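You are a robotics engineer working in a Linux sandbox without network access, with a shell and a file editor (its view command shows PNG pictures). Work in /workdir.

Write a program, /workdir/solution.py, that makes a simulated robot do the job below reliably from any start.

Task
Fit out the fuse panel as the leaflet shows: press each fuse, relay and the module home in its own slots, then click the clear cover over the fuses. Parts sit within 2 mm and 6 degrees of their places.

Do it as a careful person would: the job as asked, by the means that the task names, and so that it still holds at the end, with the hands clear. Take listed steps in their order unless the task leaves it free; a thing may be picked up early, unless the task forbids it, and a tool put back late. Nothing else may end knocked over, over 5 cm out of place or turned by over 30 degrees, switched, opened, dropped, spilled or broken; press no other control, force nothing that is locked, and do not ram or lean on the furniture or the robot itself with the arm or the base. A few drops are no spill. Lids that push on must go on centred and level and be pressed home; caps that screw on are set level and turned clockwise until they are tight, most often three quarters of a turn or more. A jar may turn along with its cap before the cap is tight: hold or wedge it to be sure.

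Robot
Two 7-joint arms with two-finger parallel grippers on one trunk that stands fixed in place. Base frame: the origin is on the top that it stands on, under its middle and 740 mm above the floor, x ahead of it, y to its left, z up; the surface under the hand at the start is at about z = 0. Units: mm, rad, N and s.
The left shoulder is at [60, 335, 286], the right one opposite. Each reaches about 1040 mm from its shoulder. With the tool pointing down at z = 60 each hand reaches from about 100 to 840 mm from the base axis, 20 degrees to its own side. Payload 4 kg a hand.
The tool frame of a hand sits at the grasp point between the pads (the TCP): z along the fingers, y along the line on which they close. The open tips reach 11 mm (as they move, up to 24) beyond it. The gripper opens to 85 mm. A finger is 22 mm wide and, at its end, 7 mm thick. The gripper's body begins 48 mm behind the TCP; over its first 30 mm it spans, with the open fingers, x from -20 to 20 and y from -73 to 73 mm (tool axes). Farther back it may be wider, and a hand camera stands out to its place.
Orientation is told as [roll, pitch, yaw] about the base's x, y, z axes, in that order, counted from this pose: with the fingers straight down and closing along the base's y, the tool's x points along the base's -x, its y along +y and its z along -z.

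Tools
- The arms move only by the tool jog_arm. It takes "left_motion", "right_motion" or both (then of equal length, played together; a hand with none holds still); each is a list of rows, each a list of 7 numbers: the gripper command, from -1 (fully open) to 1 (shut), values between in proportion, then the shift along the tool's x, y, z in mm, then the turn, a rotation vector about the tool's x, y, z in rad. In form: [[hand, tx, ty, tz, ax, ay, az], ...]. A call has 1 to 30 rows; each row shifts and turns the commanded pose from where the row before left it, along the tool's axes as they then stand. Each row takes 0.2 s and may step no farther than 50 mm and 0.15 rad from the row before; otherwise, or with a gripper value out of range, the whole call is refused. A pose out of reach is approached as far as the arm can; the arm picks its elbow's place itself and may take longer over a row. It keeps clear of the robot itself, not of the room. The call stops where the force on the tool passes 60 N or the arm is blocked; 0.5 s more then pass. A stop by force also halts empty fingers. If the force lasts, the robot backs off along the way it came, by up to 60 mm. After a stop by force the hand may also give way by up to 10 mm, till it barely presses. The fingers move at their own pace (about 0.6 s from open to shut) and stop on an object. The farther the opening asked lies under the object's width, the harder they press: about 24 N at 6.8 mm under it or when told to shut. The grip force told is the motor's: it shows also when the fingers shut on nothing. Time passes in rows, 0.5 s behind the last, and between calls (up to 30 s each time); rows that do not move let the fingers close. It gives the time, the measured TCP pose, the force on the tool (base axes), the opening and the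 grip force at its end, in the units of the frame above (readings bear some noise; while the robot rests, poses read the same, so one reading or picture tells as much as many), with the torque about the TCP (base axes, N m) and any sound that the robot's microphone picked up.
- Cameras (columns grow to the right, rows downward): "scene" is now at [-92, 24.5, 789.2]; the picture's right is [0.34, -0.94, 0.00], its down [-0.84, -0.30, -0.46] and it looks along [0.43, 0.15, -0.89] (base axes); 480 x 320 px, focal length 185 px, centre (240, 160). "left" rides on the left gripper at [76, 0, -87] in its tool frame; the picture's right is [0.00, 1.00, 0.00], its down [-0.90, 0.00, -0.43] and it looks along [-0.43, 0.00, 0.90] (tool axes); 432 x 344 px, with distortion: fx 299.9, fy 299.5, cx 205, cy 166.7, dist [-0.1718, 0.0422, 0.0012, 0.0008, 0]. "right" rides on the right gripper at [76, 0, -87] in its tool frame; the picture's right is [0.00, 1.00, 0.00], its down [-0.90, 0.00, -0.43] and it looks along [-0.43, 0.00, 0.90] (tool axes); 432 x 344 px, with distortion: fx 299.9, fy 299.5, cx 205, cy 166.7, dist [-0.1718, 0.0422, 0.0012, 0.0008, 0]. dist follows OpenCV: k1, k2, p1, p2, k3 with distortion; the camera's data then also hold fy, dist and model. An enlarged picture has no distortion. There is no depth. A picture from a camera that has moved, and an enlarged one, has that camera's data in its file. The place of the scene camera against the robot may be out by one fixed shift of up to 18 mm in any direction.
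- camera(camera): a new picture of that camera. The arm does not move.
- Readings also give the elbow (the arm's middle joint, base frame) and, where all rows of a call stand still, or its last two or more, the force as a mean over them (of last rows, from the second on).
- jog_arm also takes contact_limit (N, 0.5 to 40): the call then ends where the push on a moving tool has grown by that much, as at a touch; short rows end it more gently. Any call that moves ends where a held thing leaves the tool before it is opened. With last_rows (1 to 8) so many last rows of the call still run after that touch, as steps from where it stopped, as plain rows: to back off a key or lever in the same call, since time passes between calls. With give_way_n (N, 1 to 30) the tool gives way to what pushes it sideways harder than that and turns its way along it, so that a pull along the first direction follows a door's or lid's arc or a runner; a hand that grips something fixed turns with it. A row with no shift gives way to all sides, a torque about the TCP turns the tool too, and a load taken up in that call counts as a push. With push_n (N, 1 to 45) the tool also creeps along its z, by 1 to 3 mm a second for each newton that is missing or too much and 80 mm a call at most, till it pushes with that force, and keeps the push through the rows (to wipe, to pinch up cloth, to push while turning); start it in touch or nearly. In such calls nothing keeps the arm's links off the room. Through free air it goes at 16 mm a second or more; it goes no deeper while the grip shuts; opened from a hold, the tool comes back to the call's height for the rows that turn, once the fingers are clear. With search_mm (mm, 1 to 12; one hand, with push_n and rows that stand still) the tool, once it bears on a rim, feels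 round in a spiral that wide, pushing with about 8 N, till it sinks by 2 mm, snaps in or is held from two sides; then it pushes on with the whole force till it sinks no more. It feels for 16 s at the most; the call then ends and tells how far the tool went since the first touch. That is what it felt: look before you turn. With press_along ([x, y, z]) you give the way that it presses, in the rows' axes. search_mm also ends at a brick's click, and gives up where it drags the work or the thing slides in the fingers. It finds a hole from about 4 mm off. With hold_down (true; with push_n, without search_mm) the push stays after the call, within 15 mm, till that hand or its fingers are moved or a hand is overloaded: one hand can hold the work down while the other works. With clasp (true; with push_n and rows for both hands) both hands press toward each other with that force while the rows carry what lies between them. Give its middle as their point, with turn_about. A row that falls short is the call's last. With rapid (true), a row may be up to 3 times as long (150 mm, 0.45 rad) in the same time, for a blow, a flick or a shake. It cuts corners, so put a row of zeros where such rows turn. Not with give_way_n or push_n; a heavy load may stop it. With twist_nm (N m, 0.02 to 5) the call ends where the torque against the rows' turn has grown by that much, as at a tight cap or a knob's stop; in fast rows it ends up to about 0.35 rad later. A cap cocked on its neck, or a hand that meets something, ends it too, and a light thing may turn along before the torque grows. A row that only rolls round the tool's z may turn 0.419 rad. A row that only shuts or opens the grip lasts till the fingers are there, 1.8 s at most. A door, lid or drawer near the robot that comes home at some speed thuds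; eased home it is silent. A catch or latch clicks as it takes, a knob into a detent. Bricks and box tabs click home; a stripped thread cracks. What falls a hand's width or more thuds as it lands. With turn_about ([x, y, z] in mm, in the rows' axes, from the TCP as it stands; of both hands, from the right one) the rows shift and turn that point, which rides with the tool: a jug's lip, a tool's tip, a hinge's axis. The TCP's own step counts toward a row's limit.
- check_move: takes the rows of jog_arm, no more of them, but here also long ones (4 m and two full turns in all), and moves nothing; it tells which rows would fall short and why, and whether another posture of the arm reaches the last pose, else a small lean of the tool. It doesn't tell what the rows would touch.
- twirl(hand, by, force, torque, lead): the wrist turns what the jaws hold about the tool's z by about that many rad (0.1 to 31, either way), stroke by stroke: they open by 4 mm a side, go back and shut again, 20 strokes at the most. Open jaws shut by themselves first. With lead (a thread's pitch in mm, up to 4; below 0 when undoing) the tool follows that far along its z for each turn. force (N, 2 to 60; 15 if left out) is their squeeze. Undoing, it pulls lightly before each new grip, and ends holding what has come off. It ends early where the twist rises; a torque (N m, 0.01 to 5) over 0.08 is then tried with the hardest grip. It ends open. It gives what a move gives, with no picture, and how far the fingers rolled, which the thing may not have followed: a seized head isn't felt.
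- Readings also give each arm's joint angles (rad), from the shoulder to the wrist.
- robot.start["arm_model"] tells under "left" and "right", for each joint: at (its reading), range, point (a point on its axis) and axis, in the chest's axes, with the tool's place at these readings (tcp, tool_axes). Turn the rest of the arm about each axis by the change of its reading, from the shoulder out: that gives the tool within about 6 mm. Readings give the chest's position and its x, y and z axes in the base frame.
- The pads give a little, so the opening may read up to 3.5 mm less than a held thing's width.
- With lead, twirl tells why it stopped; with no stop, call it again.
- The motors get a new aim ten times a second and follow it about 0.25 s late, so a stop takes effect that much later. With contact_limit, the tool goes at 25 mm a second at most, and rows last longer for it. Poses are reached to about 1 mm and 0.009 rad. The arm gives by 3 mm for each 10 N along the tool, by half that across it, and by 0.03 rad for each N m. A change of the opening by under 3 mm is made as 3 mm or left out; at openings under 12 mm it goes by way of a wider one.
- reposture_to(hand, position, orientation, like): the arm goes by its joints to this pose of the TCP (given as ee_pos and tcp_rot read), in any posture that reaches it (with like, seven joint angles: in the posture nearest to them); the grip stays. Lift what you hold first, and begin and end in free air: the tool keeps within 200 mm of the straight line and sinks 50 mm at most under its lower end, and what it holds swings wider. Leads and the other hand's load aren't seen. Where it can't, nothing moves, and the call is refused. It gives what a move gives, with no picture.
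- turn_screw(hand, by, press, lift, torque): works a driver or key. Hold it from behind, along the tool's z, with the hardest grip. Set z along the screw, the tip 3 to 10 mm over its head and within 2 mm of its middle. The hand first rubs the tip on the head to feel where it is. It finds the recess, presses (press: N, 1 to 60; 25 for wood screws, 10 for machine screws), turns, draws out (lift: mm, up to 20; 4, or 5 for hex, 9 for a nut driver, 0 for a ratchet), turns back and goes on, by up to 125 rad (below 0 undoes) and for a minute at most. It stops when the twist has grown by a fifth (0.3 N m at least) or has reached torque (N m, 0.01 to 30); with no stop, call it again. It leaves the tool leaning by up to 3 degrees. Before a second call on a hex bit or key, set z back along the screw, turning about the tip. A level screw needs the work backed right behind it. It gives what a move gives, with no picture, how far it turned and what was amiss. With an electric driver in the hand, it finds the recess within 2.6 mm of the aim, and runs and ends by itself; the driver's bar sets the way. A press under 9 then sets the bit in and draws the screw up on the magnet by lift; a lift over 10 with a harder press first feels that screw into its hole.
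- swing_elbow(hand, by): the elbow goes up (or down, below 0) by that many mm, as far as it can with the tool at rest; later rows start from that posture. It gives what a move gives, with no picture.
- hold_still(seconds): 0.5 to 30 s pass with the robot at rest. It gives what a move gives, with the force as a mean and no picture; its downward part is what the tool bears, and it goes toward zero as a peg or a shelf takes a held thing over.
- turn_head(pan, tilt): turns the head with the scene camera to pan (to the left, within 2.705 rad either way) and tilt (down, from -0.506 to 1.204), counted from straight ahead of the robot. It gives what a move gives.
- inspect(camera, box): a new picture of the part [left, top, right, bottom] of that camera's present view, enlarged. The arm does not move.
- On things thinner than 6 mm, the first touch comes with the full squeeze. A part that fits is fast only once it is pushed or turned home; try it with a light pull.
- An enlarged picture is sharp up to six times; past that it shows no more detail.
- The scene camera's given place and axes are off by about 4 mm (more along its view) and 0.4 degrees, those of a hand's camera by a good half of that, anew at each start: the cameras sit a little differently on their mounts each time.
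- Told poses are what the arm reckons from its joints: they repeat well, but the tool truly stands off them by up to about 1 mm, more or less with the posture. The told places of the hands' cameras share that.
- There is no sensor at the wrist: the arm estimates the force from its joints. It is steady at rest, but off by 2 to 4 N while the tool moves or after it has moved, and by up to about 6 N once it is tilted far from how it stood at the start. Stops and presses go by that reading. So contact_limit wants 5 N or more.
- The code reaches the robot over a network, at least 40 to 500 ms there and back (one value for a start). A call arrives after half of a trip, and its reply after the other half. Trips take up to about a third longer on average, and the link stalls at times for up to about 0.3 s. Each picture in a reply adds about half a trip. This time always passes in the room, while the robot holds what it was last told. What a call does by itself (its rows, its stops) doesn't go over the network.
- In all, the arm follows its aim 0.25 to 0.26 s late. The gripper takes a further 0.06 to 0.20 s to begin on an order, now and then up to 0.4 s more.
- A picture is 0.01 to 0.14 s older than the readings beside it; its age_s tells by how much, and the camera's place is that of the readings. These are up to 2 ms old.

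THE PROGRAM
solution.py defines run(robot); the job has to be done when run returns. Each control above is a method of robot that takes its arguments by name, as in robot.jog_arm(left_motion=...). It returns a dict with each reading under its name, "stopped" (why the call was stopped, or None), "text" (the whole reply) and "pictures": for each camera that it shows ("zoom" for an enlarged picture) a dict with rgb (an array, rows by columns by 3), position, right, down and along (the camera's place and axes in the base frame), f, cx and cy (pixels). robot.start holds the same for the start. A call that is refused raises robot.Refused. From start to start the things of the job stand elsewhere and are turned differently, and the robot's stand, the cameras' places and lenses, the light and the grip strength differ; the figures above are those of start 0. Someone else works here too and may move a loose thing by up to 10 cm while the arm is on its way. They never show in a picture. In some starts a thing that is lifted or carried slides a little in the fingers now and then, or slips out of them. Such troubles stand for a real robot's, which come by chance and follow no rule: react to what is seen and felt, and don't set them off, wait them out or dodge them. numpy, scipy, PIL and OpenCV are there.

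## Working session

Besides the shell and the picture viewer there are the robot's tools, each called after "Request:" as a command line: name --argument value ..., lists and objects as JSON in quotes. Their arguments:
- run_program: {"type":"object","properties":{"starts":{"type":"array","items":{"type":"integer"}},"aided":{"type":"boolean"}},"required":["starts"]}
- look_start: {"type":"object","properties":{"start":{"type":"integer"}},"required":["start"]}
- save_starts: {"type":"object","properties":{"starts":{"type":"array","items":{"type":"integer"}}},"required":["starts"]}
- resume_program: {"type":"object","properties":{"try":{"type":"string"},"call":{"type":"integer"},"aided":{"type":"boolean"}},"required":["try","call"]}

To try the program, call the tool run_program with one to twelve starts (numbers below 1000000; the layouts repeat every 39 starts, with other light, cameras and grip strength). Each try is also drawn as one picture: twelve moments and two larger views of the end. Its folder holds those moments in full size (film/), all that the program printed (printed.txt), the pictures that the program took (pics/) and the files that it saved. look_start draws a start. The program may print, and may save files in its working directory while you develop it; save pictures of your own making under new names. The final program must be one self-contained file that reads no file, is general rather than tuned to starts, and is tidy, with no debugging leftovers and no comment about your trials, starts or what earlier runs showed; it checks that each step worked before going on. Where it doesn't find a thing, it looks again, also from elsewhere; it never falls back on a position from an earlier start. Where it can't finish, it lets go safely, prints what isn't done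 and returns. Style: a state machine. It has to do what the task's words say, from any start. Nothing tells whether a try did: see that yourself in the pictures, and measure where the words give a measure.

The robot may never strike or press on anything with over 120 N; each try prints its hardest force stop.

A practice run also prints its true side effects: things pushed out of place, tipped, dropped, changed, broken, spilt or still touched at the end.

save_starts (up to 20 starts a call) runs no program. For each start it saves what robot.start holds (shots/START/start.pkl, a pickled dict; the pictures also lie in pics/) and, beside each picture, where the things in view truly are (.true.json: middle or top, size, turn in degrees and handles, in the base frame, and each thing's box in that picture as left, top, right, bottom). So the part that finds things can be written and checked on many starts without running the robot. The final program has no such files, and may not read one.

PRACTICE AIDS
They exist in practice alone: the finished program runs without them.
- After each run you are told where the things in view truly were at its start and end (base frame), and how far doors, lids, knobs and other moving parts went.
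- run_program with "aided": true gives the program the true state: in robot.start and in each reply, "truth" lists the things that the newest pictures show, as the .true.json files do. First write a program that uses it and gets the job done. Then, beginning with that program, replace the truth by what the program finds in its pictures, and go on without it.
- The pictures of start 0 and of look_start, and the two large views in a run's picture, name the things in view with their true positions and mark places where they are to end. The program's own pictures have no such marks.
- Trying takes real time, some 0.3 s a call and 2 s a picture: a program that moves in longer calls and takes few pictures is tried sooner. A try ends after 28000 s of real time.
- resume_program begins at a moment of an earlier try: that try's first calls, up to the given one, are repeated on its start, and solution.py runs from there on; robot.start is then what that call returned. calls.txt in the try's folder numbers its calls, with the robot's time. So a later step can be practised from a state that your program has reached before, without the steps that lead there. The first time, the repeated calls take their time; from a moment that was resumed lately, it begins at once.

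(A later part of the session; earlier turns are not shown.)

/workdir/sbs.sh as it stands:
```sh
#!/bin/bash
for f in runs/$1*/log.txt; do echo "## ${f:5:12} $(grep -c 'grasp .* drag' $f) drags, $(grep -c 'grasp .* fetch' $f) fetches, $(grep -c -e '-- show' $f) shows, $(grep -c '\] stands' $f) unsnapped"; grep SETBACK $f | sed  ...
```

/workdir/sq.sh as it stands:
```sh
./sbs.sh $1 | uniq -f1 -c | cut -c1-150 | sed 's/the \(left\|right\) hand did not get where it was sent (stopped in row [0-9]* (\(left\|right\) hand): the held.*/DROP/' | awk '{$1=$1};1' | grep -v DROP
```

Request:
run_program --starts '[507,510,514,517,521,524,528,531,535,538,541,544]' --aided true

```text
start 507: the program ran to its end; ended at 1744 s after 1006 calls; force stops 0; side effects: none; picture: runs/073_start507/film.png
truly, at the start (base frame, mm): red fuse middle [446.0, 232.0, 2.0], turned -110.0 degrees; yellow fuse middle [423.0, 109.0, 2.0], turned 115.0 degrees; black relay middle [415.0, 49.0, 14.0], turned -55.0 degrees; blue relay middle [318.0, -171.0, 14.0], turned -49.0 degrees; black relay middle [177.0, 62.0, 14.0], turned -139.0 degrees; flasher relay middle [450.0, 176.0, 15.0], turned -73.0 degrees; ignition module middle [449.0, -54.0, 12.0], turned -87.0 degrees; fuse cover middle [375.0, 315.0, 18.0], turned -84.0 degrees; ignition holder middle [377.0, -52.0, 7.0], turned -90.0 degrees; relay holder middle [264.0, -62.0, 7.0], turned -90.0 degrees; fuse panel leaflet middle [599.0, 131.0, 133.0], turned -88.0 degrees; red banded input gear middle [312.0, -252.0, 10.0], turned -90.0 degrees; fuse holder middle [268.0, 333.0, 7.0], turned -90.0 degrees; input shaft middle [442.0, -325.0, 59.0], turned -90.0 degrees; yellow banded input gear middle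 [357.0, -317.0, 10.0], turned -90.0 degrees; output shaft middle [442.0, -379.0, 59.0], turned -90.0 degrees
truly, at the end (base frame, mm): red fuse middle [260.0, 210.0, 32.0], turned 90.0 degrees; black relay middle [307.0, 210.0, 30.0], turned -90.0 degrees; blue relay middle [307.0, 164.0, 30.0], turned -90.0 degrees; black relay middle [307.0, 118.0, 30.0], turned -90.0 degrees; flasher relay middle [307.0, 68.0, 34.0], turned -91.0 degrees; ignition module middle [249.0, 82.0, 39.0], turned -90.0 degrees; fuse cover middle [245.0, 183.0, 40.0], turned 90.0 degrees; output shaft middle [442.0, -379.0, 59.0], turned -90.0 degrees; blue banded output gear middle [267.0, -707.0, 10.0], turned -90.0 degrees; large knurled nut middle [432.0, -467.0, 8.0], turned -180.0 degrees; white banded output gear middle [372.0, -717.0, 10.0], turned -90.0 degrees; ball bearing middle [347.0, -397.0, 5.0], turned -90.0 degrees; ball bearing middle [272.0, -397.0, 5.0], turned -90.0 degrees; input shaft middle [442.0, -325.0, 59.0], turned -90.0 degrees; gearbox leaflet middle [631.0, -542.0, 133.0], turned -90.0 degrees; bearing plate middle [462.0, -736.0, 6.0], turned -90.0 degrees
The fuse panel is fitted out.

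start 510: the program ran to its end; ended at 1190 s after 789 calls; force stops 0; side effects: none; picture: runs/073_start510/film.png
truly, at the start (base frame, mm): orange fuse middle [413.0, 431.0, 2.0], turned 16.0 degrees; green fuse middle [231.0, 226.0, 8.0], turned 25.0 degrees; purple fuse middle [374.0, 573.0, 2.0], turned -71.0 degrees; black relay middle [444.0, 160.0, 14.0], turned 45.0 degrees; blue relay middle [429.0, 257.0, 14.0], turned -146.0 degrees; black relay middle [441.0, 95.0, 14.0], turned 78.0 degrees; flasher relay middle [142.0, 115.0, 15.0], turned 77.0 degrees; ignition module middle [429.0, 342.0, 12.0], turned 102.0 degrees; fuse cover middle [431.0, 601.0, 18.0], turned 114.0 degrees; input shaft middle [442.0, -125.0, 59.0], turned -90.0 degrees; red banded input gear middle [312.0, -52.0, 10.0], turned -90.0 degrees; ignition holder middle [377.0, 148.0, 7.0], turned -90.0 degrees; relay holder middle [264.0, 138.0, 7.0], turned -90.0 degrees; yellow banded input gear middle [357.0, -117.0, 10.0], turned -90.0 degrees; output shaft middle [442.0, -179.0, 59.0], turned -90.0 degrees; fuse panel leaflet middle [616.0, 352.0, 133.0], turned -92.0 degrees
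truly, at the end (base frame, mm): orange fuse middle [260.0, 383.0, 32.0], turned 90.0 degrees; purple fuse middle [234.0, 356.0, 32.0], turned 90.0 degrees; black relay middle [307.0, 318.0, 30.0], turned -90.0 degrees; blue relay middle [307.0, 364.0, 30.0], turned -90.0 degrees; black relay middle [307.0, 410.0, 30.0], turned -90.0 degrees; flasher relay middle [307.0, 268.0, 34.0], turned -90.0 degrees; ignition module middle [249.0, 282.0, 39.0], turned -90.0 degrees; fuse cover middle [245.0, 383.0, 40.0], turned -90.0 degrees; fuse holder middle [268.0, 533.0, 7.0], turned -90.0 degrees; yellow banded output gear middle [272.0, -612.0, 10.0], turned -90.0 degrees; blue banded output gear middle [267.0, -507.0, 10.0], turned -90.0 degrees; white banded output gear middle [372.0, -517.0, 10.0], turned -90.0 degrees; bearing plate middle [462.0, -536.0, 6.0], turned -90.0 degrees; fuse panel leaflet middle [616.0, 352.0, 133.0], turned -92.0 degrees
The fuse panel is fitted out.

start 514: the program ran to its end; ended at 1464 s after 987 calls; force stops 0; side effects: none; picture: runs/073_start514/film.png
truly, at the start (base frame, mm): orange fuse middle [367.0, -267.0, 2.0], turned -171.0 degrees; blue fuse middle [21.0, -140.0, 2.0], turned 3.0 degrees; black relay middle [83.0, -219.0, 14.0], turned -76.0 degrees; blue relay middle [406.0, -223.0, 14.0], turned 90.0 degrees; black relay middle [311.0, -219.0, 14.0], turned 22.0 degrees; flasher relay middle [304.0, -286.0, 15.0], turned -151.0 degrees; ignition module middle [314.0, -401.0, 31.0], turned -86.0 degrees; fuse cover middle [371.0, 114.0, 18.0], turned 18.0 degrees; input shaft middle [392.0, -675.0, 59.0], turned -90.0 degrees; fuse panel leaflet middle [571.0, -190.0, 133.0],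 turned -90.0 degrees; output shaft middle [392.0, -729.0, 59.0], turned -90.0 degrees; shaft block middle [392.0, -702.0, 12.0], turned -90.0 degrees; yellow banded input gear middle [307.0, -667.0, 10.0], turned -90.0 degrees; red banded input gear middle [262.0, -602.0, 10.0], turned -90.0 degrees; ignition holder middle [314.0, -401.0, 7.0], turned -86.0 degrees; ball bearing middle [297.0, -747.0, 5.0], turned -90.0 degrees
truly, at the end (base frame, mm): red fuse middle [210.0, -140.0, 32.0], turned 90.0 degrees; yellow fuse middle [184.0, -140.0, 32.0], turned 90.0 degrees; purple fuse middle [184.0, -194.0, 32.0], turned -90.0 degrees; black relay middle [257.0, -232.0, 30.0], turned -90.0 degrees; blue relay middle [257.0, -186.0, 30.0], turned -90.0 degrees; black relay middle [257.0, -140.0, 30.0], turned -90.0 degrees; flasher relay middle [257.0, -282.0, 34.0], turned -90.0 degrees; ignition module middle [199.0, -268.0, 39.0], turned -90.0 degrees; fuse cover middle [195.0, -167.0, 40.0], turned -90.0 degrees; input shaft middle [392.0, -675.0, 59.0], turned -90.0 degrees; output shaft middle [392.0, -729.0, 59.0], turned -90.0 degrees; red banded input gear middle [262.0, -602.0, 10.0], turned -90.0 degrees; yellow banded input gear middle [307.0, -667.0, 10.0], turned -90.0 degrees; red scrap tray middle [215.0, 505.0, 13.0], turned -90.0 degrees; blue banded input gear middle [217.0, -672.0, 10.0], turned -90.0 degrees; shaft block middle [392.0, -702.0, 12.0], turned -90.0 degrees
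The fuse panel is fitted out.

start 517: the program ran to its end; ended at 3805 s after 2624 calls; force stops 0; side effects: none; picture: runs/073_start517/film.png
truly, at the start (base frame, mm): yellow fuse middle [387.0, 340.0, 2.0], turned 65.0 degrees; black relay middle [135.0, -67.0, 14.0], turned -107.0 degrees; blue relay middle [365.0, -175.0, 14.0], turned -68.0 degrees; black relay middle [134.0, -173.0, 14.0], turned -87.0 degrees; flasher relay middle [413.0, 37.0, 15.0], turned -74.0 degrees; ignition module middle [441.0, 127.0, 12.0], turned -41.0 degrees; fuse cover middle [389.0, 229.0, 18.0], turned -165.0 degrees; ignition holder middle [377.0, -52.0, 7.0], turned -90.0 degrees; relay holder middle [264.0, -62.0, 7.0], turned -90.0 degrees; fuse panel leaflet middle [612.0, 233.0, 133.0], turned -86.0 degrees; fuse holder middle [268.0, 333.0, 7.0], turned -90.0 degrees; red banded input gear middle [312.0, -252.0, 10.0], turned -90.0 degrees; input shaft middle [442.0, -325.0, 59.0], turned -90.0 degrees; yellow banded input gear middle [357.0, -317.0, 10.0], turned -90.0 degrees; blue banded input gear middle [267.0, -322.0, 10.0], turned -90.0 degrees; output shaft middle [442.0, -379.0, 59.0], turned -90.0 degrees
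truly, at the end (base frame, mm): red fuse middle [260.0, 210.0, 32.0], turned -90.0 degrees; orange fuse middle [260.0, 183.0, 32.0], turned 90.0 degrees; yellow fuse middle [234.0, 210.0, 32.0], turned -90.0 degrees; blue fuse middle [234.0, 183.0, 32.0], turned 90.0 degrees; black relay middle [307.0, 210.0, 30.0], turned -90.0 degrees; blue relay middle [307.0, 164.0, 30.0], turned -90.0 degrees; black relay middle [307.0, 118.0, 30.0], turned -90.0 degrees; flasher relay middle [307.0, 68.0, 34.0], turned -90.0 degrees; ignition module middle [249.0, 82.0, 39.0], turned -90.0 degrees; fuse cover middle [245.0, 183.0, 40.0], turned 90.0 degrees; output shaft middle [442.0, -379.0, 59.0], turned -90.0 degrees; blue banded output gear middle [267.0, -707.0, 10.0], turned -90.0 degrees; large knurled nut middle [432.0, -467.0, 8.0], turned 180.0 degrees; white banded output gear middle [372.0, -717.0, 10.0], turned -90.0 degrees; ball bearing middle [347.0, -397.0, 5.0], turned -90.0 degrees; ball bearing middle [272.0, -397.0, 5.0], turned -90.0 degrees
The fuse panel is fitted out.

start 521: the program ran to its end; ended at 1547 s after 915 calls; force stops 0; side effects: none; picture: runs/073_start521/film.png
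truly, at the start (base frame, mm): red fuse middle [395.0, 453.0, 2.0], turned 115.0 degrees; orange fuse middle [466.0, 290.0, 2.0], turned 121.0 degrees; green fuse middle [485.0, 224.0, 2.0], turned -10.0 degrees; blue fuse middle [246.0, 92.0, 18.0], turned 90.0 degrees; black relay middle [174.0, -184.0, 14.0], turned -169.0 degrees; blue relay middle [430.0, 33.0, 14.0], turned 37.0 degrees; black relay middle [381.0, 157.0, 14.0], turned 143.0 degrees; flasher relay middle [372.0, 65.0, 15.0], turned -176.0 degrees; ignition module middle [461.0, 149.0, 12.0], turned 99.0 degrees; fuse cover middle [390.0, 266.0, 18.0], turned 45.0 degrees; ignition holder middle [377.0, -52.0, 7.0], turned -90.0 degrees; relay holder middle [264.0, -62.0, 7.0], turned -90.0 degrees; fuse panel leaflet middle [623.0, 168.0, 133.0], turned -94.0 degrees; red banded input gear middle [312.0, -252.0, 10.0], turned -90.0 degrees; fuse holder middle [268.0, 333.0, 7.0], turned -90.0 degrees; input shaft middle [442.0, -325.0, 59.0], turned -90.0 degrees
truly, at the end (base frame, mm): red fuse middle [260.0, 210.0, 32.0], turned 90.0 degrees; orange fuse middle [260.0, 183.0, 32.0], turned 90.0 degrees; green fuse middle [260.0, 156.0, 32.0], turned 90.0 degrees; black relay middle [307.0, 210.0, 30.0], turned -90.0 degrees; blue relay middle [307.0, 164.0, 30.0], turned -91.0 degrees; black relay middle [307.0, 118.0, 30.0], turned -90.0 degrees; flasher relay middle [307.0, 68.0, 34.0], turned -90.0 degrees; ignition module middle [249.0, 82.0, 39.0], turned -90.0 degrees; fuse cover middle [245.0, 183.0, 40.0], turned -90.0 degrees; output shaft middle [442.0, -379.0, 59.0], turned -90.0 degrees; blue banded output gear middle [267.0, -707.0, 10.0], turned -90.0 degrees; large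 knurled nut middle [432.0, -467.0, 8.0], turned 180.0 degrees; white banded output gear middle [372.0, -717.0, 10.0], turned -90.0 degrees; ball bearing middle [272.0, -397.0, 5.0], turned -90.0 degrees; ball bearing middle [347.0, -397.0, 5.0], turned -90.0 degrees; input shaft middle [442.0, -325.0, 59.0], turned -90.0 degrees
The fuse panel is fitted out.

start 524: the program ran to its end; ended at 1189 s after 889 calls; force stops 0; side effects: none; picture: runs/073_start524/film.png
truly, at the start (base frame, mm): orange fuse middle [401.0, 104.0, 2.0], turned 59.0 degrees; green fuse middle [249.0, 454.0, 2.0], turned 165.0 degrees; yellow fuse middle [418.0, 382.0, 2.0], turned 75.0 degrees; blue fuse middle [290.0, 481.0, 2.0], turned 38.0 degrees; black relay middle [383.0, 33.0, 14.0], turned -154.0 degrees; blue relay middle [364.0, -179.0, 14.0], turned -120.0 degrees; black relay middle [188.0, 62.0, 15.0], turned -169.0 degrees; flasher relay middle [496.0, 114.0, 15.0], turned -19.0 degrees; ignition module middle [476.0, -25.0, 12.0], turned 83.0 degrees; fuse cover middle [453.0, 204.0, 18.0], turned -92.0 degrees; ignition holder middle [377.0, -52.0, 7.0], turned -90.0 degrees; relay holder middle [264.0, -62.0, 7.0], turned -90.0 degrees; fuse panel leaflet middle [630.0, 186.0, 133.0], turned -89.0 degrees; red banded input gear middle [312.0, -252.0, 10.0], turned -90.0 degrees; fuse holder middle [268.0, 333.0, 7.0], turned -90.0 degrees; input shaft middle [442.0, -325.0, 59.0], turned -90.0 degrees
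truly, at the end (base frame, mm): red fuse middle [260.0, 210.0, 32.0], turned -90.0 degrees; orange fuse middle [260.0, 183.0, 32.0], turned 90.0 degrees; green fuse middle [260.0, 156.0, 32.0], turned 90.0 degrees; yellow fuse middle [234.0, 210.0, 32.0], turned 90.0 degrees; blue fuse middle [234.0, 183.0, 32.0], turned 90.0 degrees; black relay middle [306.0, 210.0, 30.0], turned -90.0 degrees; blue relay middle [307.0, 164.0, 30.0], turned -90.0 degrees; black relay middle [307.0, 118.0, 30.0], turned -89.0 degrees; flasher relay middle [307.0, 68.0, 34.0], turned -89.0 degrees; ignition module middle [249.0, 82.0, 39.0], turned -90.0 degrees; fuse cover middle [245.0, 183.0, 40.0], turned 90.0 degrees; output shaft middle [442.0, -379.0, 59.0], turned -90.0 degrees; blue banded output gear middle [267.0, -707.0, 10.0], turned -90.0 degrees; large knurled nut middle [432.0, -467.0, 8.0], turned 180.0 degrees; white banded output gear middle [372.0, -717.0, 10.0], turned -90.0 degrees; ball bearing middle [347.0, -397.0, 5.0], turned -90.0 degrees
The fuse panel is fitted out.

start 528: the program ran to its end; ended at 1588 s after 1018 calls; force stops 0; side effects: none; picture: runs/073_start528/film.png
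truly, at the start (base frame, mm): orange fuse middle [308.0, -222.0, 2.0], turned 169.0 degrees; green fuse middle [244.0, 105.0, 2.0], turned 53.0 degrees; yellow fuse middle [358.0, -251.0, 2.0], turned -19.0 degrees; black relay middle [389.0, -157.0, 14.0], turned -30.0 degrees; blue relay middle [415.0, -250.0, 14.0], turned -72.0 degrees; flasher relay middle [415.0, -335.0, 15.0], turned -179.0 degrees; fuse cover middle [356.0, 75.0, 18.0], turned 129.0 degrees; fuse holder middle [218.0, -17.0, 7.0], turned -90.0 degrees; fuse panel leaflet middle [565.0, -242.0, 133.0], turned -89.0 degrees; input shaft middle [392.0, -675.0, 59.0], turned -90.0 degrees; ignition holder middle [327.0, -402.0, 7.0], turned -90.0 degrees; output shaft middle [392.0, -729.0, 59.0], turned -90.0 degrees; red banded input gear middle [262.0, -602.0, 10.0], turned -90.0 degrees; relay holder middle [214.0, -412.0, 7.0], turned -90.0 degrees; yellow banded input gear middle [307.0, -667.0, 10.0], turned -90.0 degrees; shaft block middle [392.0, -702.0, 12.0], turned -90.0 degrees
truly, at the end (base frame, mm): red fuse middle [210.0, -140.0, 32.0], turned 90.0 degrees; orange fuse middle [210.0, -167.0, 32.0], turned 90.0 degrees; green fuse middle [210.0, -194.0, 32.0], turned -90.0 degrees; yellow fuse middle [184.0, -140.0, 32.0], turned 90.0 degrees; blue fuse middle [184.0, -167.0, 32.0], turned 90.0 degrees; black relay middle [257.0, -140.0, 30.0], turned -90.0 degrees; blue relay middle [257.0, -186.0, 30.0], turned -91.0 degrees; black relay middle [257.0, -232.0, 30.0], turned -91.0 degrees; flasher relay middle [257.0, -282.0, 34.0], turned -90.0 degrees; ignition module middle [199.0, -268.0, 39.0], turned -90.0 degrees; fuse cover middle [195.0, -167.0, 40.0], turned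 -90.0 degrees; input shaft middle [392.0, -675.0, 59.0], turned -90.0 degrees; output shaft middle [392.0, -729.0, 59.0], turned -90.0 degrees; red banded input gear middle [262.0, -602.0, 10.0], turned -90.0 degrees; yellow banded input gear middle [307.0, -667.0, 10.0], turned -90.0 degrees; red scrap tray middle [215.0, 505.0, 13.0], turned -90.0 degrees
The fuse panel is fitted out.

start 531: the program ran to its end; ended at 1725 s after 1109 calls; force stops 1, the hardest at 60 N; side effects: none; picture: runs/073_start531/film.png
truly, at the start (base frame, mm): red fuse middle [380.0, 568.0, 2.0], turned 159.0 degrees; yellow fuse middle [451.0, 373.0, 2.0], turned -26.0 degrees; blue fuse middle [316.0, 628.0, 2.0], turned 120.0 degrees; purple fuse middle [402.0, 439.0, 2.0], turned -9.0 degrees; black relay middle [414.0, 54.0, 14.0], turned 123.0 degrees; blue relay middle [373.0, 474.0, 14.0], turned -96.0 degrees; black relay middle [299.0, 45.0, 14.0], turned 144.0 degrees; flasher relay middle [190.0, 348.0, 15.0], turned 85.0 degrees; ignition module middle [382.0, 345.0, 12.0], turned -92.0 degrees; fuse cover middle [449.0, 275.0, 18.0], turned 86.0 degrees; ignition holder middle [377.0, 148.0, 7.0], turned -90.0 degrees; fuse panel leaflet middle [593.0, 308.0, 133.0], turned -90.0 degrees; input shaft middle [442.0, -125.0, 59.0], turned -90.0 degrees; red banded input gear middle [312.0, -52.0, 10.0], turned -90.0 degrees; relay holder middle [264.0, 138.0, 7.0], turned -90.0 degrees; fuse holder middle [268.0, 533.0, 7.0], turned -90.0 degrees
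truly, at the end (base frame, mm): red fuse middle [260.0, 410.0, 32.0], turned 90.0 degrees; green fuse middle [260.0, 356.0, 32.0], turned 90.0 degrees; yellow fuse middle [234.0, 410.0, 32.0], turned 90.0 degrees; blue fuse middle [234.0, 383.0, 32.0], turned 90.0 degrees; purple fuse middle [234.0, 356.0, 32.0], turned 90.0 degrees; black relay middle [307.0, 318.0, 30.0], turned -90.0 degrees; blue relay middle [307.0, 364.0, 30.0], turned -90.0 degrees; black relay middle [307.0, 410.0, 30.0], turned -91.0 degrees; flasher relay middle [307.0, 268.0, 34.0], turned -90.0 degrees; ignition module middle [249.0, 282.0, 39.0], turned -90.0 degrees; fuse cover middle [245.0, 383.0, 40.0], turned -90.0 degrees; fuse holder middle [268.0, 533.0, 7.0], turned -90.0 degrees; yellow banded output gear middle [272.0, -612.0, 10.0], turned -90.0 degrees; blue banded output gear middle [267.0, -507.0, 10.0], turned -90.0 degrees; white banded output gear middle [372.0, -517.0, 10.0], turned -90.0 degrees; bearing plate middle [462.0, -536.0, 6.0], turned -90.0 degrees
The fuse panel is fitted out.

start 535: the program ran to its end; ended at 1538 s after 962 calls; force stops 0; side effects: none; picture: runs/073_start535/film.png
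truly, at the start (base frame, mm): red fuse middle [384.0, 248.0, 2.0], turned -24.0 degrees; orange fuse middle [349.0, 339.0, 2.0], turned -114.0 degrees; blue fuse middle [322.0, 140.0, 2.0], turned 120.0 degrees; purple fuse middle [368.0, 161.0, 2.0], turned 53.0 degrees; black relay middle [102.0, -77.0, 14.0], turned 159.0 degrees; blue relay middle [35.0, 122.0, 14.0], turned 171.0 degrees; black relay middle [293.0, 74.0, 17.0], turned 0.0 degrees; flasher relay middle [303.0, 254.0, 15.0], turned 4.0 degrees; ignition module middle [184.0, -130.0, 12.0], turned -29.0 degrees; fuse cover middle [58.0, 445.0, 18.0], turned -145.0 degrees; fuse panel leaflet middle [555.0, 145.0, 133.0], turned -91.0 degrees; ignition holder middle [327.0, -2.0, 7.0], turned -90.0 degrees; relay holder middle [214.0, -12.0, 7.0], turned -90.0 degrees; fuse holder middle [218.0, 383.0, 7.0], turned -90.0 degrees; input shaft middle [392.0, -275.0, 59.0], turned -90.0 degrees
truly, at the end (base frame, mm): orange fuse middle [210.0, 233.0, 32.0], turned 90.0 degrees; green fuse middle [210.0, 206.0, 32.0], turned 90.0 degrees; blue fuse middle [184.0, 233.0, 32.0], turned 90.0 degrees; black relay middle [257.0, 260.0, 30.0], turned -90.0 degrees; blue relay middle [257.0, 214.0, 30.0], turned -90.0 degrees; black relay middle [257.0, 168.0, 30.0], turned -90.0 degrees; flasher relay middle [257.0, 118.0, 34.0], turned -90.0 degrees; ignition module middle [199.0, 132.0, 39.0], turned -90.0 degrees; fuse cover middle [195.0, 233.0, 40.0], turned -90.0 degrees; white banded output gear middle [322.0, -667.0, 10.0], turned -90.0 degrees; blue banded output gear middle [217.0, -657.0, 10.0], turned -90.0 degrees; bearing plate middle [412.0, -686.0, 6.0], turned -90.0 degrees;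 large knurled nut middle [382.0, -417.0, 8.0], turned 180.0 degrees; output shaft middle [392.0, -329.0, 59.0], turned -90.0 degrees; gearbox leaflet middle [581.0, -492.0, 133.0], turned -90.0 degrees; fuse holder middle [218.0, 383.0, 7.0], turned -90.0 degrees
The fuse panel is fitted out.

start 538: the program ran to its end; ended at 1055 s after 780 calls; force stops 0; side effects: none; picture: runs/073_start538/film.png
truly, at the start (base frame, mm): red fuse middle [341.0, -5.0, 2.0], turned -118.0 degrees; green fuse middle [340.0, 206.0, 2.0], turned -180.0 degrees; yellow fuse middle [361.0, 189.0, 2.0], turned -7.0 degrees; purple fuse middle [397.0, 225.0, 2.0], turned -60.0 degrees; black relay middle [376.0, 78.0, 14.0], turned -133.0 degrees; blue relay middle [333.0, -199.0, 14.0], turned 48.0 degrees; black relay middle [147.0, -259.0, 14.0], turned 153.0 degrees; flasher relay middle [11.0, 101.0, 15.0], turned -153.0 degrees; ignition module middle [257.0, -224.0, 12.0], turned -16.0 degrees; fuse cover middle [362.0, 371.0, 18.0], turned 165.0 degrees; fuse panel leaflet middle [560.0, 33.0, 133.0], turned -94.0 degrees; ignition holder middle [327.0, -102.0, 7.0], turned -90.0 degrees; relay holder middle [214.0, -112.0, 7.0], turned -90.0 degrees; input shaft middle [392.0, -375.0, 59.0], turned -90.0 degrees; red banded input gear middle [262.0, -302.0, 10.0], turned -90.0 degrees; output shaft middle [392.0, -429.0, 59.0], turned -90.0 degrees
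truly, at the end (base frame, mm): red fuse middle [210.0, 160.0, 32.0], turned 90.0 degrees; orange fuse middle [210.0, 133.0, 32.0], turned 90.0 degrees; green fuse middle [210.0, 106.0, 32.0], turned 90.0 degrees; yellow fuse middle [184.0, 160.0, 32.0], turned 90.0 degrees; purple fuse middle [184.0, 106.0, 32.0], turned 90.0 degrees; black relay middle [257.0, 160.0, 30.0], turned -90.0 degrees; blue relay middle [257.0, 114.0, 30.0], turned -90.0 degrees; black relay middle [257.0, 68.0, 30.0], turned -90.0 degrees; flasher relay middle [257.0, 18.0, 34.0], turned -90.0 degrees; ignition module middle [199.0, 32.0, 39.0], turned -90.0 degrees; fuse cover middle [195.0, 133.0, 40.0], turned 90.0 degrees; output shaft middle [392.0, -429.0, 59.0], turned -90.0 degrees; large knurled nut middle [382.0, -517.0, 8.0], turned 180.0 degrees; input shaft middle [392.0, -375.0, 59.0], turned -90.0 degrees; ball bearing middle [297.0, -447.0, 5.0], turned -90.0 degrees; ball bearing middle [222.0, -447.0, 5.0], turned -90.0 degrees
The fuse panel is fitted out.

start 541: the program ran to its end; ended at 1596 s after 1031 calls; force stops 0; side effects: none; picture: runs/073_start541/film.png
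truly, at the start (base frame, mm): orange fuse middle [431.0, 480.0, 2.0], turned 133.0 degrees; yellow fuse middle [399.0, 687.0, 2.0], turned -136.0 degrees; blue fuse middle [365.0, 639.0, 2.0], turned 104.0 degrees; black relay middle [430.0, 153.0, 14.0], turned -96.0 degrees; black relay middle [368.0, 453.0, 14.0], turned 170.0 degrees; flasher relay middle [459.0, 268.0, 15.0], turned 122.0 degrees; ignition module middle [420.0, 354.0, 12.0], turned 69.0 degrees; fuse cover middle [483.0, 624.0, 18.0], turned -95.0 degrees; input shaft middle [442.0, -25.0, 59.0], turned -90.0 degrees; output shaft middle [442.0, -79.0, 59.0], turned -90.0 degrees; yellow banded input gear middle [357.0, -17.0, 10.0], turned -90.0 degrees; shaft block middle [442.0, -52.0, 12.0], turned -90.0 degrees; red banded input gear middle [312.0, 48.0, 10.0], turned -90.0 degrees; fuse holder middle [268.0, 633.0, 7.0], turned -90.0 degrees; ball bearing middle [347.0, -97.0, 5.0], turned -90.0 degrees; blue banded input gear middle [267.0, -22.0, 10.0], turned -90.0 degrees
truly, at the end (base frame, mm): orange fuse middle [260.0, 483.0, 32.0], turned -90.0 degrees; green fuse middle [260.0, 456.0, 32.0], turned 90.0 degrees; yellow fuse middle [234.0, 510.0, 32.0], turned -90.0 degrees; blue fuse middle [234.0, 483.0, 32.0], turned -90.0 degrees; black relay middle [307.0, 510.0, 30.0], turned -90.0 degrees; blue relay middle [307.0, 464.0, 30.0], turned -90.0 degrees; black relay middle [307.0, 418.0, 30.0], turned -90.0 degrees; flasher relay middle [307.0, 368.0, 34.0], turned -90.0 degrees; ignition module middle [249.0, 382.0, 39.0], turned -90.0 degrees; fuse cover middle [245.0, 483.0, 40.0], turned -90.0 degrees; yellow banded output gear middle [272.0, -512.0, 10.0], turned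 -90.0 degrees; fuse holder middle [268.0, 633.0, 7.0], turned -90.0 degrees; white banded output gear middle [372.0, -417.0, 10.0], turned -90.0 degrees; blue banded output gear middle [267.0, -407.0, 10.0], turned -90.0 degrees; bearing plate middle [462.0, -436.0, 6.0], turned -90.0 degrees
The fuse panel is fitted out.

start 544: the program ran to its end; ended at 961 s after 729 calls; force stops 0; side effects: none; picture: runs/073_start544/film.png
truly, at the start (base frame, mm): red fuse middle [421.0, 346.0, 2.0], turned -174.0 degrees; green fuse middle [479.0, 504.0, 2.0], turned -18.0 degrees; blue fuse middle [379.0, 256.0, 2.0], turned -72.0 degrees; purple fuse middle [419.0, 316.0, 2.0], turned -66.0 degrees; black relay middle [387.0, 132.0, 14.0], turned -1.0 degrees; blue relay middle [82.0, 113.0, 14.0], turned 142.0 degrees; black relay middle [139.0, 65.0, 14.0], turned 96.0 degrees; flasher relay middle [458.0, 277.0, 15.0], turned 44.0 degrees; ignition module middle [467.0, 134.0, 12.0], turned 101.0 degrees; fuse cover middle [315.0, 555.0, 18.0], turned 32.0 degrees; ignition holder middle [377.0, 48.0, 7.0], turned -90.0 degrees; fuse holder middle [268.0, 433.0, 7.0], turned -90.0 degrees; relay holder middle [264.0, 38.0, 7.0], turned -90.0 degrees; red banded input gear middle [312.0, -152.0, 10.0], turned -90.0 degrees; fuse panel leaflet middle [621.0, 208.0, 133.0], turned -90.0 degrees; input shaft middle [442.0, -225.0, 59.0], turned -90.0 degrees
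truly, at the end (base frame, mm): red fuse middle [260.0, 310.0, 32.0], turned 90.0 degrees; green fuse middle [260.0, 256.0, 32.0], turned 90.0 degrees; yellow fuse middle [234.0, 310.0, 32.0], turned 90.0 degrees; purple fuse middle [234.0, 256.0, 32.0], turned 90.0 degrees; black relay middle [307.0, 218.0, 30.0], turned -90.0 degrees; blue relay middle [307.0, 264.0, 30.0], turned -90.0 degrees; black relay middle [307.0, 310.0, 30.0], turned -90.0 degrees; flasher relay middle [307.0, 168.0, 34.0], turned -90.0 degrees; ignition module middle [249.0, 182.0, 39.0], turned -90.0 degrees; fuse cover middle [245.0, 283.0, 40.0], turned -90.0 degrees; blue banded output gear middle [267.0, -607.0, 10.0], turned -90.0 degrees; white banded output gear middle [372.0, -617.0, 10.0], turned -90.0 degrees; fuse holder middle [268.0, 433.0, 7.0], turned -90.0 degrees; yellow banded output gear middle [272.0, -712.0, 10.0], turned -90.0 degrees; bearing plate middle [462.0, -636.0, 6.0], turned -90.0 degrees; large knurled nut middle [432.0, -367.0, 8.0], turned 180.0 degrees
The fuse panel is fitted out.
```

```bash
cd /workdir; for s in 507 510 514 517 521 524 528 531 535 538 541 544; do echo == $s; ./sq.sh 073_start$s | head -30; done
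```

```text
== 507
1 ## 073_start507 3 drags, 5 fetches, 1 shows, 0 unsnapped
== 510
1 ## 073_start510 0 drags, 3 fetches, 4 shows, 1 unsnapped
== 514
1 ## 073_start514 2 drags, 5 fetches, 3 shows, 0 unsnapped
1 [939] fuse cover pick the part is no longer there
== 517
1 ## 073_start517 9 drags, 5 fetches, 18 shows, 12 unsnapped
1 [918] ignition module hand_over the part can't be made out in the fingers
10 [1198] ignition module press_home the part is not home
1 [1604] ignition module pick the part did not come up with the hand
2 [1871] ignition module pick the part is no longer there
2 [2384] ignition module press_home the part is not home
== 521
1 ## 073_start521 0 drags, 8 fetches, 3 shows, 0 unsnapped
3 [184] green fuse pick the fingers met something
5 [599] black relay pick the fingers met something
== 524
1 ## 073_start524 1 drags, 3 fetches, 1 shows, 1 unsnapped
1 [92] red fuse pick the part is no longer there
1 [454] purple fuse hand_over too little of the part stands out of the fingers
== 528
1 ## 073_start528 3 drags, 3 fetches, 1 shows, 0 unsnapped
1 [441] purple fuse pick the part did not come up with the hand
== 531
1 ## 073_start531 0 drags, 5 fetches, 8 shows, 3 unsnapped
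1 [355] green fuse plug the part does not go into its slots
1 [696] blue relay plug the hand does not reach the seat with the part held so
1 [733] blue relay measure the part can't be made out in the fingers
1 [810] blue relay plug the push was stopped (stopped in row 8 (left hand): the force on the tool passed its limit at 60 N (the readings are f
== 535
1 ## 073_start535 3 drags, 7 fetches, 1 shows, 0 unsnapped
1 [452] black relay pick the part is no longer there
== 538
1 ## 073_start538 2 drags, 3 fetches, 1 shows, 0 unsnapped
== 541
1 ## 073_start541 5 drags, 13 fetches, 1 shows, 0 unsnapped
1 [85] red fuse pick the part is no longer there
== 544
1 ## 073_start544 1 drags, 2 fetches, 1 shows, 0 unsnapped
1 [288] yellow fuse pick the part is no longer there
```

```bash
cd /workdir && cat ov.sh lg.sh sb.sh; ./ov.sh 073_start517 | cut -c1-170 | head -80
```

```text
#!/bin/bash
grep '=====\|SETBACK\|grasp \|\] drag' runs/$1/log.txt | grep -v -e '] -- ' | cut -c1-100 | awk '{printf "%s | ", $0} END{print ""}' | sed 's/===== /\n/g; s/ ([A-Z 0-9]*)//g; s/ [0-9.]* [0-9.]* [0-9.]* |/ |/g' | cut -c1-220
#!/bin/bash
# lg.sh run from to [extra-exclude]
awk -v a=${2:-0} -v b=${3:-999999} '{n=substr($1,2)+0; if(n>=a&&n<=b)print}' runs/$1/log.txt | grep -v -E "^\[[0-9]*\] (--|no )|force on the tool changed|> heard${4:+|$4}" | sed -e 's/  */ /g; s/\[ /[/g' | cut -c1-170
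#!/bin/bash
# sb.sh run-prefix pattern before : log lines before each matching setback
for f in runs/$1*/log.txt; do grep -v -E "\] (--|no |   >)" $f | sed -e 's/  */ /g; s/\[ /[/g' | grep -B${3:-4} -E "SETBACK.*($2)" | cut -c1-135 | sed "1s|^|## ${f:5:11}\n|"; done
[77] 
red fuse | [78] grasp right fetch 5.37 | [101] 
red fuse | [104] grasp left offer 1 | [133] SETBACK red fuse plug the right hand did not get where it was sent (stopped in row 5 | [135] 
red fuse | [144] grasp left drag 9 | [150] drag [ -9.57 -23.1    0.  ] | [158] 
red fuse | [159] grasp left offer 1 | [205] 
orange fuse | [206] grasp right fetch 5.37 | [225] 
orange fuse | [242] grasp right offer 1 | [301] 
green fuse | [304] grasp right offer 1 | [315] SETBACK green fuse hand_over the right hand did not get where it was sent (stopped i | [317] 
green fuse | [322] grasp right drag 9 | [328] drag [ 17.68 -17.68   0.  ] | [335] 
green fuse | [338] grasp left fetch 8.69 | [363] 
green fuse | [366] grasp right offer 1 | [394] SETBACK green fuse plug the left hand did not get where it was sent (stopped in row  | [396] 
green fuse | [404] grasp right offer 1 | [432] SETBACK green fuse plug the left hand did not get where it was sent (stopped in row  | [434] 
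green fuse | [441] grasp right offer 1 | [486] 
yellow fuse | [487] grasp left offer 1 | [499] SETBACK yellow fuse hand_over the left hand did not get where it was sent (stopped in | [501] 
yellow fuse | [507] grasp left offer 1 | [535] SETBACK yellow fuse plug the right hand did not get where it was sent (stopped in row | [537] 
yellow fuse | [543] grasp right drag 9 | [549] drag [27.72 11.48  0.  ] | [557] 
yellow fuse | [560] grasp left offer 1 | [605] 
blue fuse | [606] grasp right fetch 7.17 | [629] 
blue fuse | [632] grasp left offer 1 | [678] 
purple fuse | [683] grasp left offer 1 | [728] 
black relay | [731] grasp left offer 1 | [776] 
blue relay | [777] grasp right offer 1 | [838] 
black relay | [839] grasp left offer 1 | [898] 
ignition module | [901] grasp left offer 1 | [918] SETBACK ignition module hand_over the part can't be made out in the fingers | [936] 
ignition module | [958] grasp left drag 9 | [964] drag [ 5.74 13.86  0.  ] | [973] 
ignition module | [991] grasp left drag 9 | [997] drag [ 0. 15.  0.] | [1007] 
ignition module | [1028] grasp left drag 9 | [1034] drag [ 0. 15.  0.] | [1043] 
ignition module | [1073] grasp left drag 9 | [1079] drag [ 0. 15.  0.] | [1088] 
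ignition module | [1108] grasp left drag 9 | [1114] drag [ 0. 15.  0.] | [1123] 
ignition module | [1151] grasp left drag 9 | [1158] 
ignition module | [1159] grasp left plug 0 | [1198] SETBACK ignition module press_home the part is not home | [1200] 
ignition module | [1203] grasp right plug 0 | [1242] SETBACK ignition module press_home the part is not home | [1244] 
ignition module | [1245] grasp right plug 0 | [1284] SETBACK ignition module press_home the part is not home | [1286] 
ignition module | [1287] grasp right plug 0 | [1326] SETBACK ignition module press_home the part is not home | [1328] 
ignition module | [1329] grasp right plug 0 | [1382] SETBACK ignition module press_home the part is not home | [1384] 
ignition module | [1385] grasp right plug 0 | [1424] SETBACK ignition module press_home the part is not home | [1426] 
ignition module | [1427] grasp right plug 0 | [1466] SETBACK ignition module press_home the part is not home | [1468] 
ignition module | [1469] grasp right plug 0 | [1508] SETBACK ignition module press_home the part is not home | [1510] 
ignition module | [1511] grasp right plug 0 | [1550] SETBACK ignition module press_home the part is not home | [1552] 
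ignition module | [1553] grasp right plug 0 | [1592] SETBACK ignition module press_home the part is not home | [1594] 
ignition module | [1595] grasp right plug 0 | [1604] SETBACK ignition module pick the part did not come up with the hand | [1621] 
ignition module | [1635] grasp left offer 1 | [1663] SETBACK ignition module plug the right hand did not get where it was sent (stopped in row 18  | [1665] 
ignition module | [1868] grasp left offer 1 | [1871] SETBACK ignition module pick the part is no longer there | [1873] 
ignition module | [2046] grasp left offer 1 | [2049] SETBACK ignition module pick the part is no longer there | [2051] 
ignition module | [2345] grasp right plug 0 | [2384] SETBACK ignition module press_home the part is not home | [2386] 
ignition module | [2387] grasp right plug 0 | [2426] SETBACK ignition module press_home the part is not home | [2428] 
ignition module | [2429] grasp right plug 0 | [2440] SETBACK ignition module show the right hand did not get where it was sent (stopped in row 17  | [2442] 
flasher relay | [2445] grasp left offer 1 | [2491] 
ignition module | [2506] grasp left fetch 6.16 | [2526] 
ignition module | [2527] grasp left offer 1 | [2573] 
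fuse cover | [2576] grasp left plug 0 | [2583] 
fuse cover | [2584] grasp left plug 0 | 
```

```bash
cd /workdir && ./lg.sh 073_start517 898 1290 | cut -c1-150 | head -150
```

```text
[898] pressed 0.27 ['snap']
[898] ===== ignition module
[901] grasp left offer 1 58.0 70.0 0.32
[904] above #217 s=0.79 k=0.70 [-1.96 -0.22 1.22 0.52 0.56 0.85]
[909] width 58.0 [1.1 0.8 -0.4] 43.6 [0.55 0.07 -0.52] [0.3 0.73 -0.27 1.9 0.38 0.55 -1.68]
[913] rolls [0.77 0.52]
[913] held left orange [22.11 0.73 182. ] #218 s=0.55 k=0.77 [-1.13 0.01 1.82 -0.17 19.47 0.02]
[916] meet 0 [-0.54 0.93 -0.69 1.9 -0.34 0.82 -1.47] [0.64 0.81 0.12 1.35 -0.74 1.19 -0.29]
[918] taker pads #219 s=0.00 k=0.00 [-4.39 0.41 3.99 0. 0. 0. ]
[918] giver pads #220 s=0.66 k=0.00 [-0.27 -0.46 0.26 -0.01 0. 0.02]
[918] rolls [0.82 0.55]
[918] held left orange [22.18 0.74 161. ] #221 s=0.36 k=0.82 [-0.67 0. 0.2 0.03 -0.41 -0. ]
[918] SETBACK ignition module hand_over the part can't be made out in the fingers
[936] ===== ignition module
[955] FOUND module orange [20.31 0.62 205. ] p=-0.08 [407. 99. 23.] #235 s=0.71 k=0.60 [406.99 97.75 44.04 -122.7 -128.29 -2.62]
[958] grasp left drag 9 0 0.0 0.0
[961] above #238 s=0.70 k=0.41 [-0.04 -0.41 1.91 0.61 -2.72 0.04]
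[964] drag [5.74 13.86 0. ]
[973] ===== ignition module
[990] FOUND module orange [23.21 0.83 146.5 ] p=0.02 [413. 112. 23.] #249 s=0.66 k=0.62 [412.99 111.31 43.23 -123.1 -128.6 -0.83]
[991] grasp left drag 9 0 0.0 0.0
[994] above #250 s=0.70 k=0.41 [0. -0.5 1.95 0.15 -1.65 -0.26]
[997] drag [0. 15. 0.]
[1007] ===== ignition module
[1025] FOUND module orange [22.93 0.82 158. ] p=0.02 [415. 117. 23.] #263 s=0.72 k=0.63 [415.1 116.61 44.35 -123.5 -128.24 -1.79]
[1028] grasp left drag 9 0 0.0 0.0
[1031] above #266 s=0.70 k=0.41 [0.14 -0.39 1.85 0.57 -2.11 -0.09]
[1034] drag [0. 15. 0.]
[1043] ===== ignition module
[1071] FOUND module orange [21.98 0.77 170. ] p=0.15 [415. 118. 22.] #285 s=0.68 k=0.57 [414.1 118.78 42.48 -124.54 -129.43 0.71]
[1073] grasp left drag 9 0 0.0 0.0
[1076] above #287 s=0.71 k=0.59 [-0.55 0.43 0.31 -0.09 -0.73 -0.23]
[1079] drag [0. 15. 0.]
[1088] ===== ignition module
[1105] FOUND module orange [22.74 0.79 156. ] p=-0.05 [416. 118. 23.] #298 s=0.68 k=0.60 [415.38 118.25 42.55 125.03 129.41 -1.63]
[1108] grasp left drag 9 0 0.0 0.0
[1111] above #301 s=0.71 k=0.58 [-0.9 0.2 0.71 -0.58 0.71 -0.06]
[1114] drag [0. 15. 0.]
[1123] ===== ignition module
[1150] FOUND module orange [22.08 0.78 161. ] p=0.17 [417. 123. 22.] #319 s=0.67 k=0.58 [416.7 124.05 42.7 -125.02 -128.92 0.62]
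[1151] grasp left drag 9 0 0.0 0.0
[1154] above #320 s=0.93 k=0.00 [-0.92 -0.97 45.54 -178.96 0.02 0.21]
[1158] ===== ignition module
[1159] grasp left plug 0 24.0 36.0 0.32
[1162] above #321 s=0.86 k=0.00 [0.06 -3.25 0.03 -1.04 0.02 -0.02]
[1167] width 24.0 [0.1 -0.9 0.1] 43.7 [-0.27 -0.12 -0.1 ] [-0.2 1.13 -1.29 1.92 1.22 1.18 1.53]
[1175] taker pads #322 s=0.87 k=0.00 [1.17 0.01 -0.03 0. -0. -0. ]
[1175] rolls [0.04 0.05]
[1175] held left orange [20. 0.73 165. ] #323 s=0.49 k=0.05 [0.12 1.08 1.35 -0.11 -1.15 -179.88]
[1175] own ref c=0.72 #324 s=0.77 k=0.00 [0.03 -0.12 -0.38 -1.75 0.01 0.03]
[1181] own c=0.62/0.72 #325 s=0.71 k=0.00 [0. 0. 0. 0. 0. 0.]
[1182] panel #326 s=0.80 k=0.49 [-1.12 0.82 0.13 -0. -0.04 0.03]
[1184] own c=0.68/0.72 #327 s=0.73 k=0.00 [0. 0. 0. 0. 0. 0.]
[1185] panel #328 s=0.83 k=0.59 [-0.12 -0.06 0.01 -0.01 -0.01 0.04]
[1187] off [-0.57 0.59 14.03 0.22 -0.33 0.29] 21.39 [0.24 0.61 -0.93 2.25 0.83 0.67 -0.21]
[1188] push 17 [0.79 -0.61 -0.24] [0.6 0.7 20.1] []
[1189] push 21 [0.98 -0.71 -0.34] [1.7 2.6 21.7] []
[1190] push 25 [0.88 -0.81 -0.44] [0.6 2.1 29.1] []
[1192] stands #329 s=0.69 k=0.00 [0.35 -0.78 -0.51 -1.47 0.62 0.5 ]
[1197] touch 10.79 []
[1198] pressed 10.79 []
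[1198] SETBACK ignition module press_home the part is not home
[1200] ===== ignition module
[1203] grasp right plug 0 24.0 36.0 0.32
[1206] above #330 s=0.90 k=0.00 [1.25 -2.56 -2.2 0.16 -1.3 179.54]
[1211] width 24.0 [0.5 -1.3 1.5] 43.5 [-0.08 0.35 -0.3 ] [0.99 0.66 -0.2 1.81 0.18 0.68 0.27]
[1219] taker pads #331 s=0.88 k=0.00 [0.68 -0.2 -0.43 -0. -0.01 0.01]
[1219] rolls [0.19 0.19]
[1219] held right orange [19.43 0.69 153. ] #332 s=0.47 k=0.19 [0. -0.15 1.65 0.37 -2.22 179.78]
[1219] own ref c=0.73 #333 s=0.77 k=0.00 [0.02 -0.09 -0.11 -0.06 -0.02 -0.01]
[1225] own c=0.50/0.73 #334 s=0.63 k=0.00 [0. 0. 0. 0. 0. 0.]
[1226] panel #335 s=0.82 k=0.58 [0.92 -0.98 -0.68 0.12 0.08 -0.14]
[1228] own c=0.53/0.73 #336 s=0.65 k=0.00 [0. 0. 0. 0. 0. 0.]
[1229] panel #337 s=0.84 k=0.62 [-0.22 -0.12 -0.07 0. -0. 0.03]
[1231] off [0.66 0.49 13.59 0.49 -0.2 -0.1 ] 21.67 [0.98 0.62 -0.22 1.82 0.18 0.69 0.28]
[1232] push 17 [-1.15 -1.2 0.13] [0.2 -2.5 18.4] []
[1233] push 21 [-1.05 -1.2 0.12] [-0.8 -2.4 22.3] []
[1234] push 25 [-1.05 -1.3 0.12] [0.2 -2.9 25.8] []
[1236] stands #338 s=0.75 k=0.00 [-1.36 -1. -0.05 0.62 -0.48 0.78]
[1241] touch 11.83 []
[1242] pressed 11.83 []
[1242] SETBACK ignition module press_home the part is not home
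[1244] ===== ignition module
[1245] grasp right plug 0 24.0 36.0 0.32
[1248] above #339 s=0.90 k=0.00 [-1.94 -1.2 -1.13 -0.05 1.12 -179.57]
[1253] width 24.0 [0. -1. 2.3] 43.8 [-0.86 0.21 0.42] [1. 0.65 -0.2 1.82 0.19 0.67 0.28]
[1261] taker pads #340 s=0.88 k=0.00 [-0.19 -0.21 -0.44 -0. -0.02 0.01]
[1261] rolls [0.19 0.21]
[1261] held right orange [19.22 0.7 148. ] #341 s=0.48 k=0.21 [-0. 0.27 1.34 0.28 -2.29 179.78]
[1261] own ref c=0.72 #342 s=0.77 k=0.00 [0.01 -0.07 -0.08 0.01 -0. -0.01]
[1267] own c=0.47/0.72 #343 s=0.63 k=0.00 [0. 0. 0. 0. 0. 0.]
[1268] panel #344 s=0.83 k=0.59 [0.03 -0.26 -0.04 0.02 0.01 0.02]
[1270] own c=0.51/0.72 #345 s=0.65 k=0.00 [0. 0. 0. 0. 0. 0.]
[1271] panel #346 s=0.85 k=0.63 [0.02 0.23 0.2 -0.03 -0.02 0.01]
[1273] off [-0.38 -0.23 12.92 -0.33 0.12 0.37] 22.1 [0.98 0.63 -0.22 1.81 0.18 0.71 0.29]
[1274] push 17 [-1.44 -1.42 0.09] [-1.5 -1.3 18.6] []
[1275] push 21 [-1.34 -1.42 -0.02] [-1.9 -2.2 22.6] []
[1276] push 25 [-1.45 -1.42 -0.11] [-1.3 -1.7 25.9] []
[1278] stands #347 s=0.62 k=0.00 [-1.07 -0.81 4.55 -0.24 -0.09 0.37]
[1283] touch 11.7 []
[1284] pressed 11.7 []
[1284] SETBACK ignition module press_home the part is not home
[1286] ===== ignition module
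[1287] grasp right plug 0 24.0 36.0 0.32
[1290] above #348 s=0.92 k=0.00 [-1.72 -2.56 -1.59 0.13 -1.21 179.75]
```

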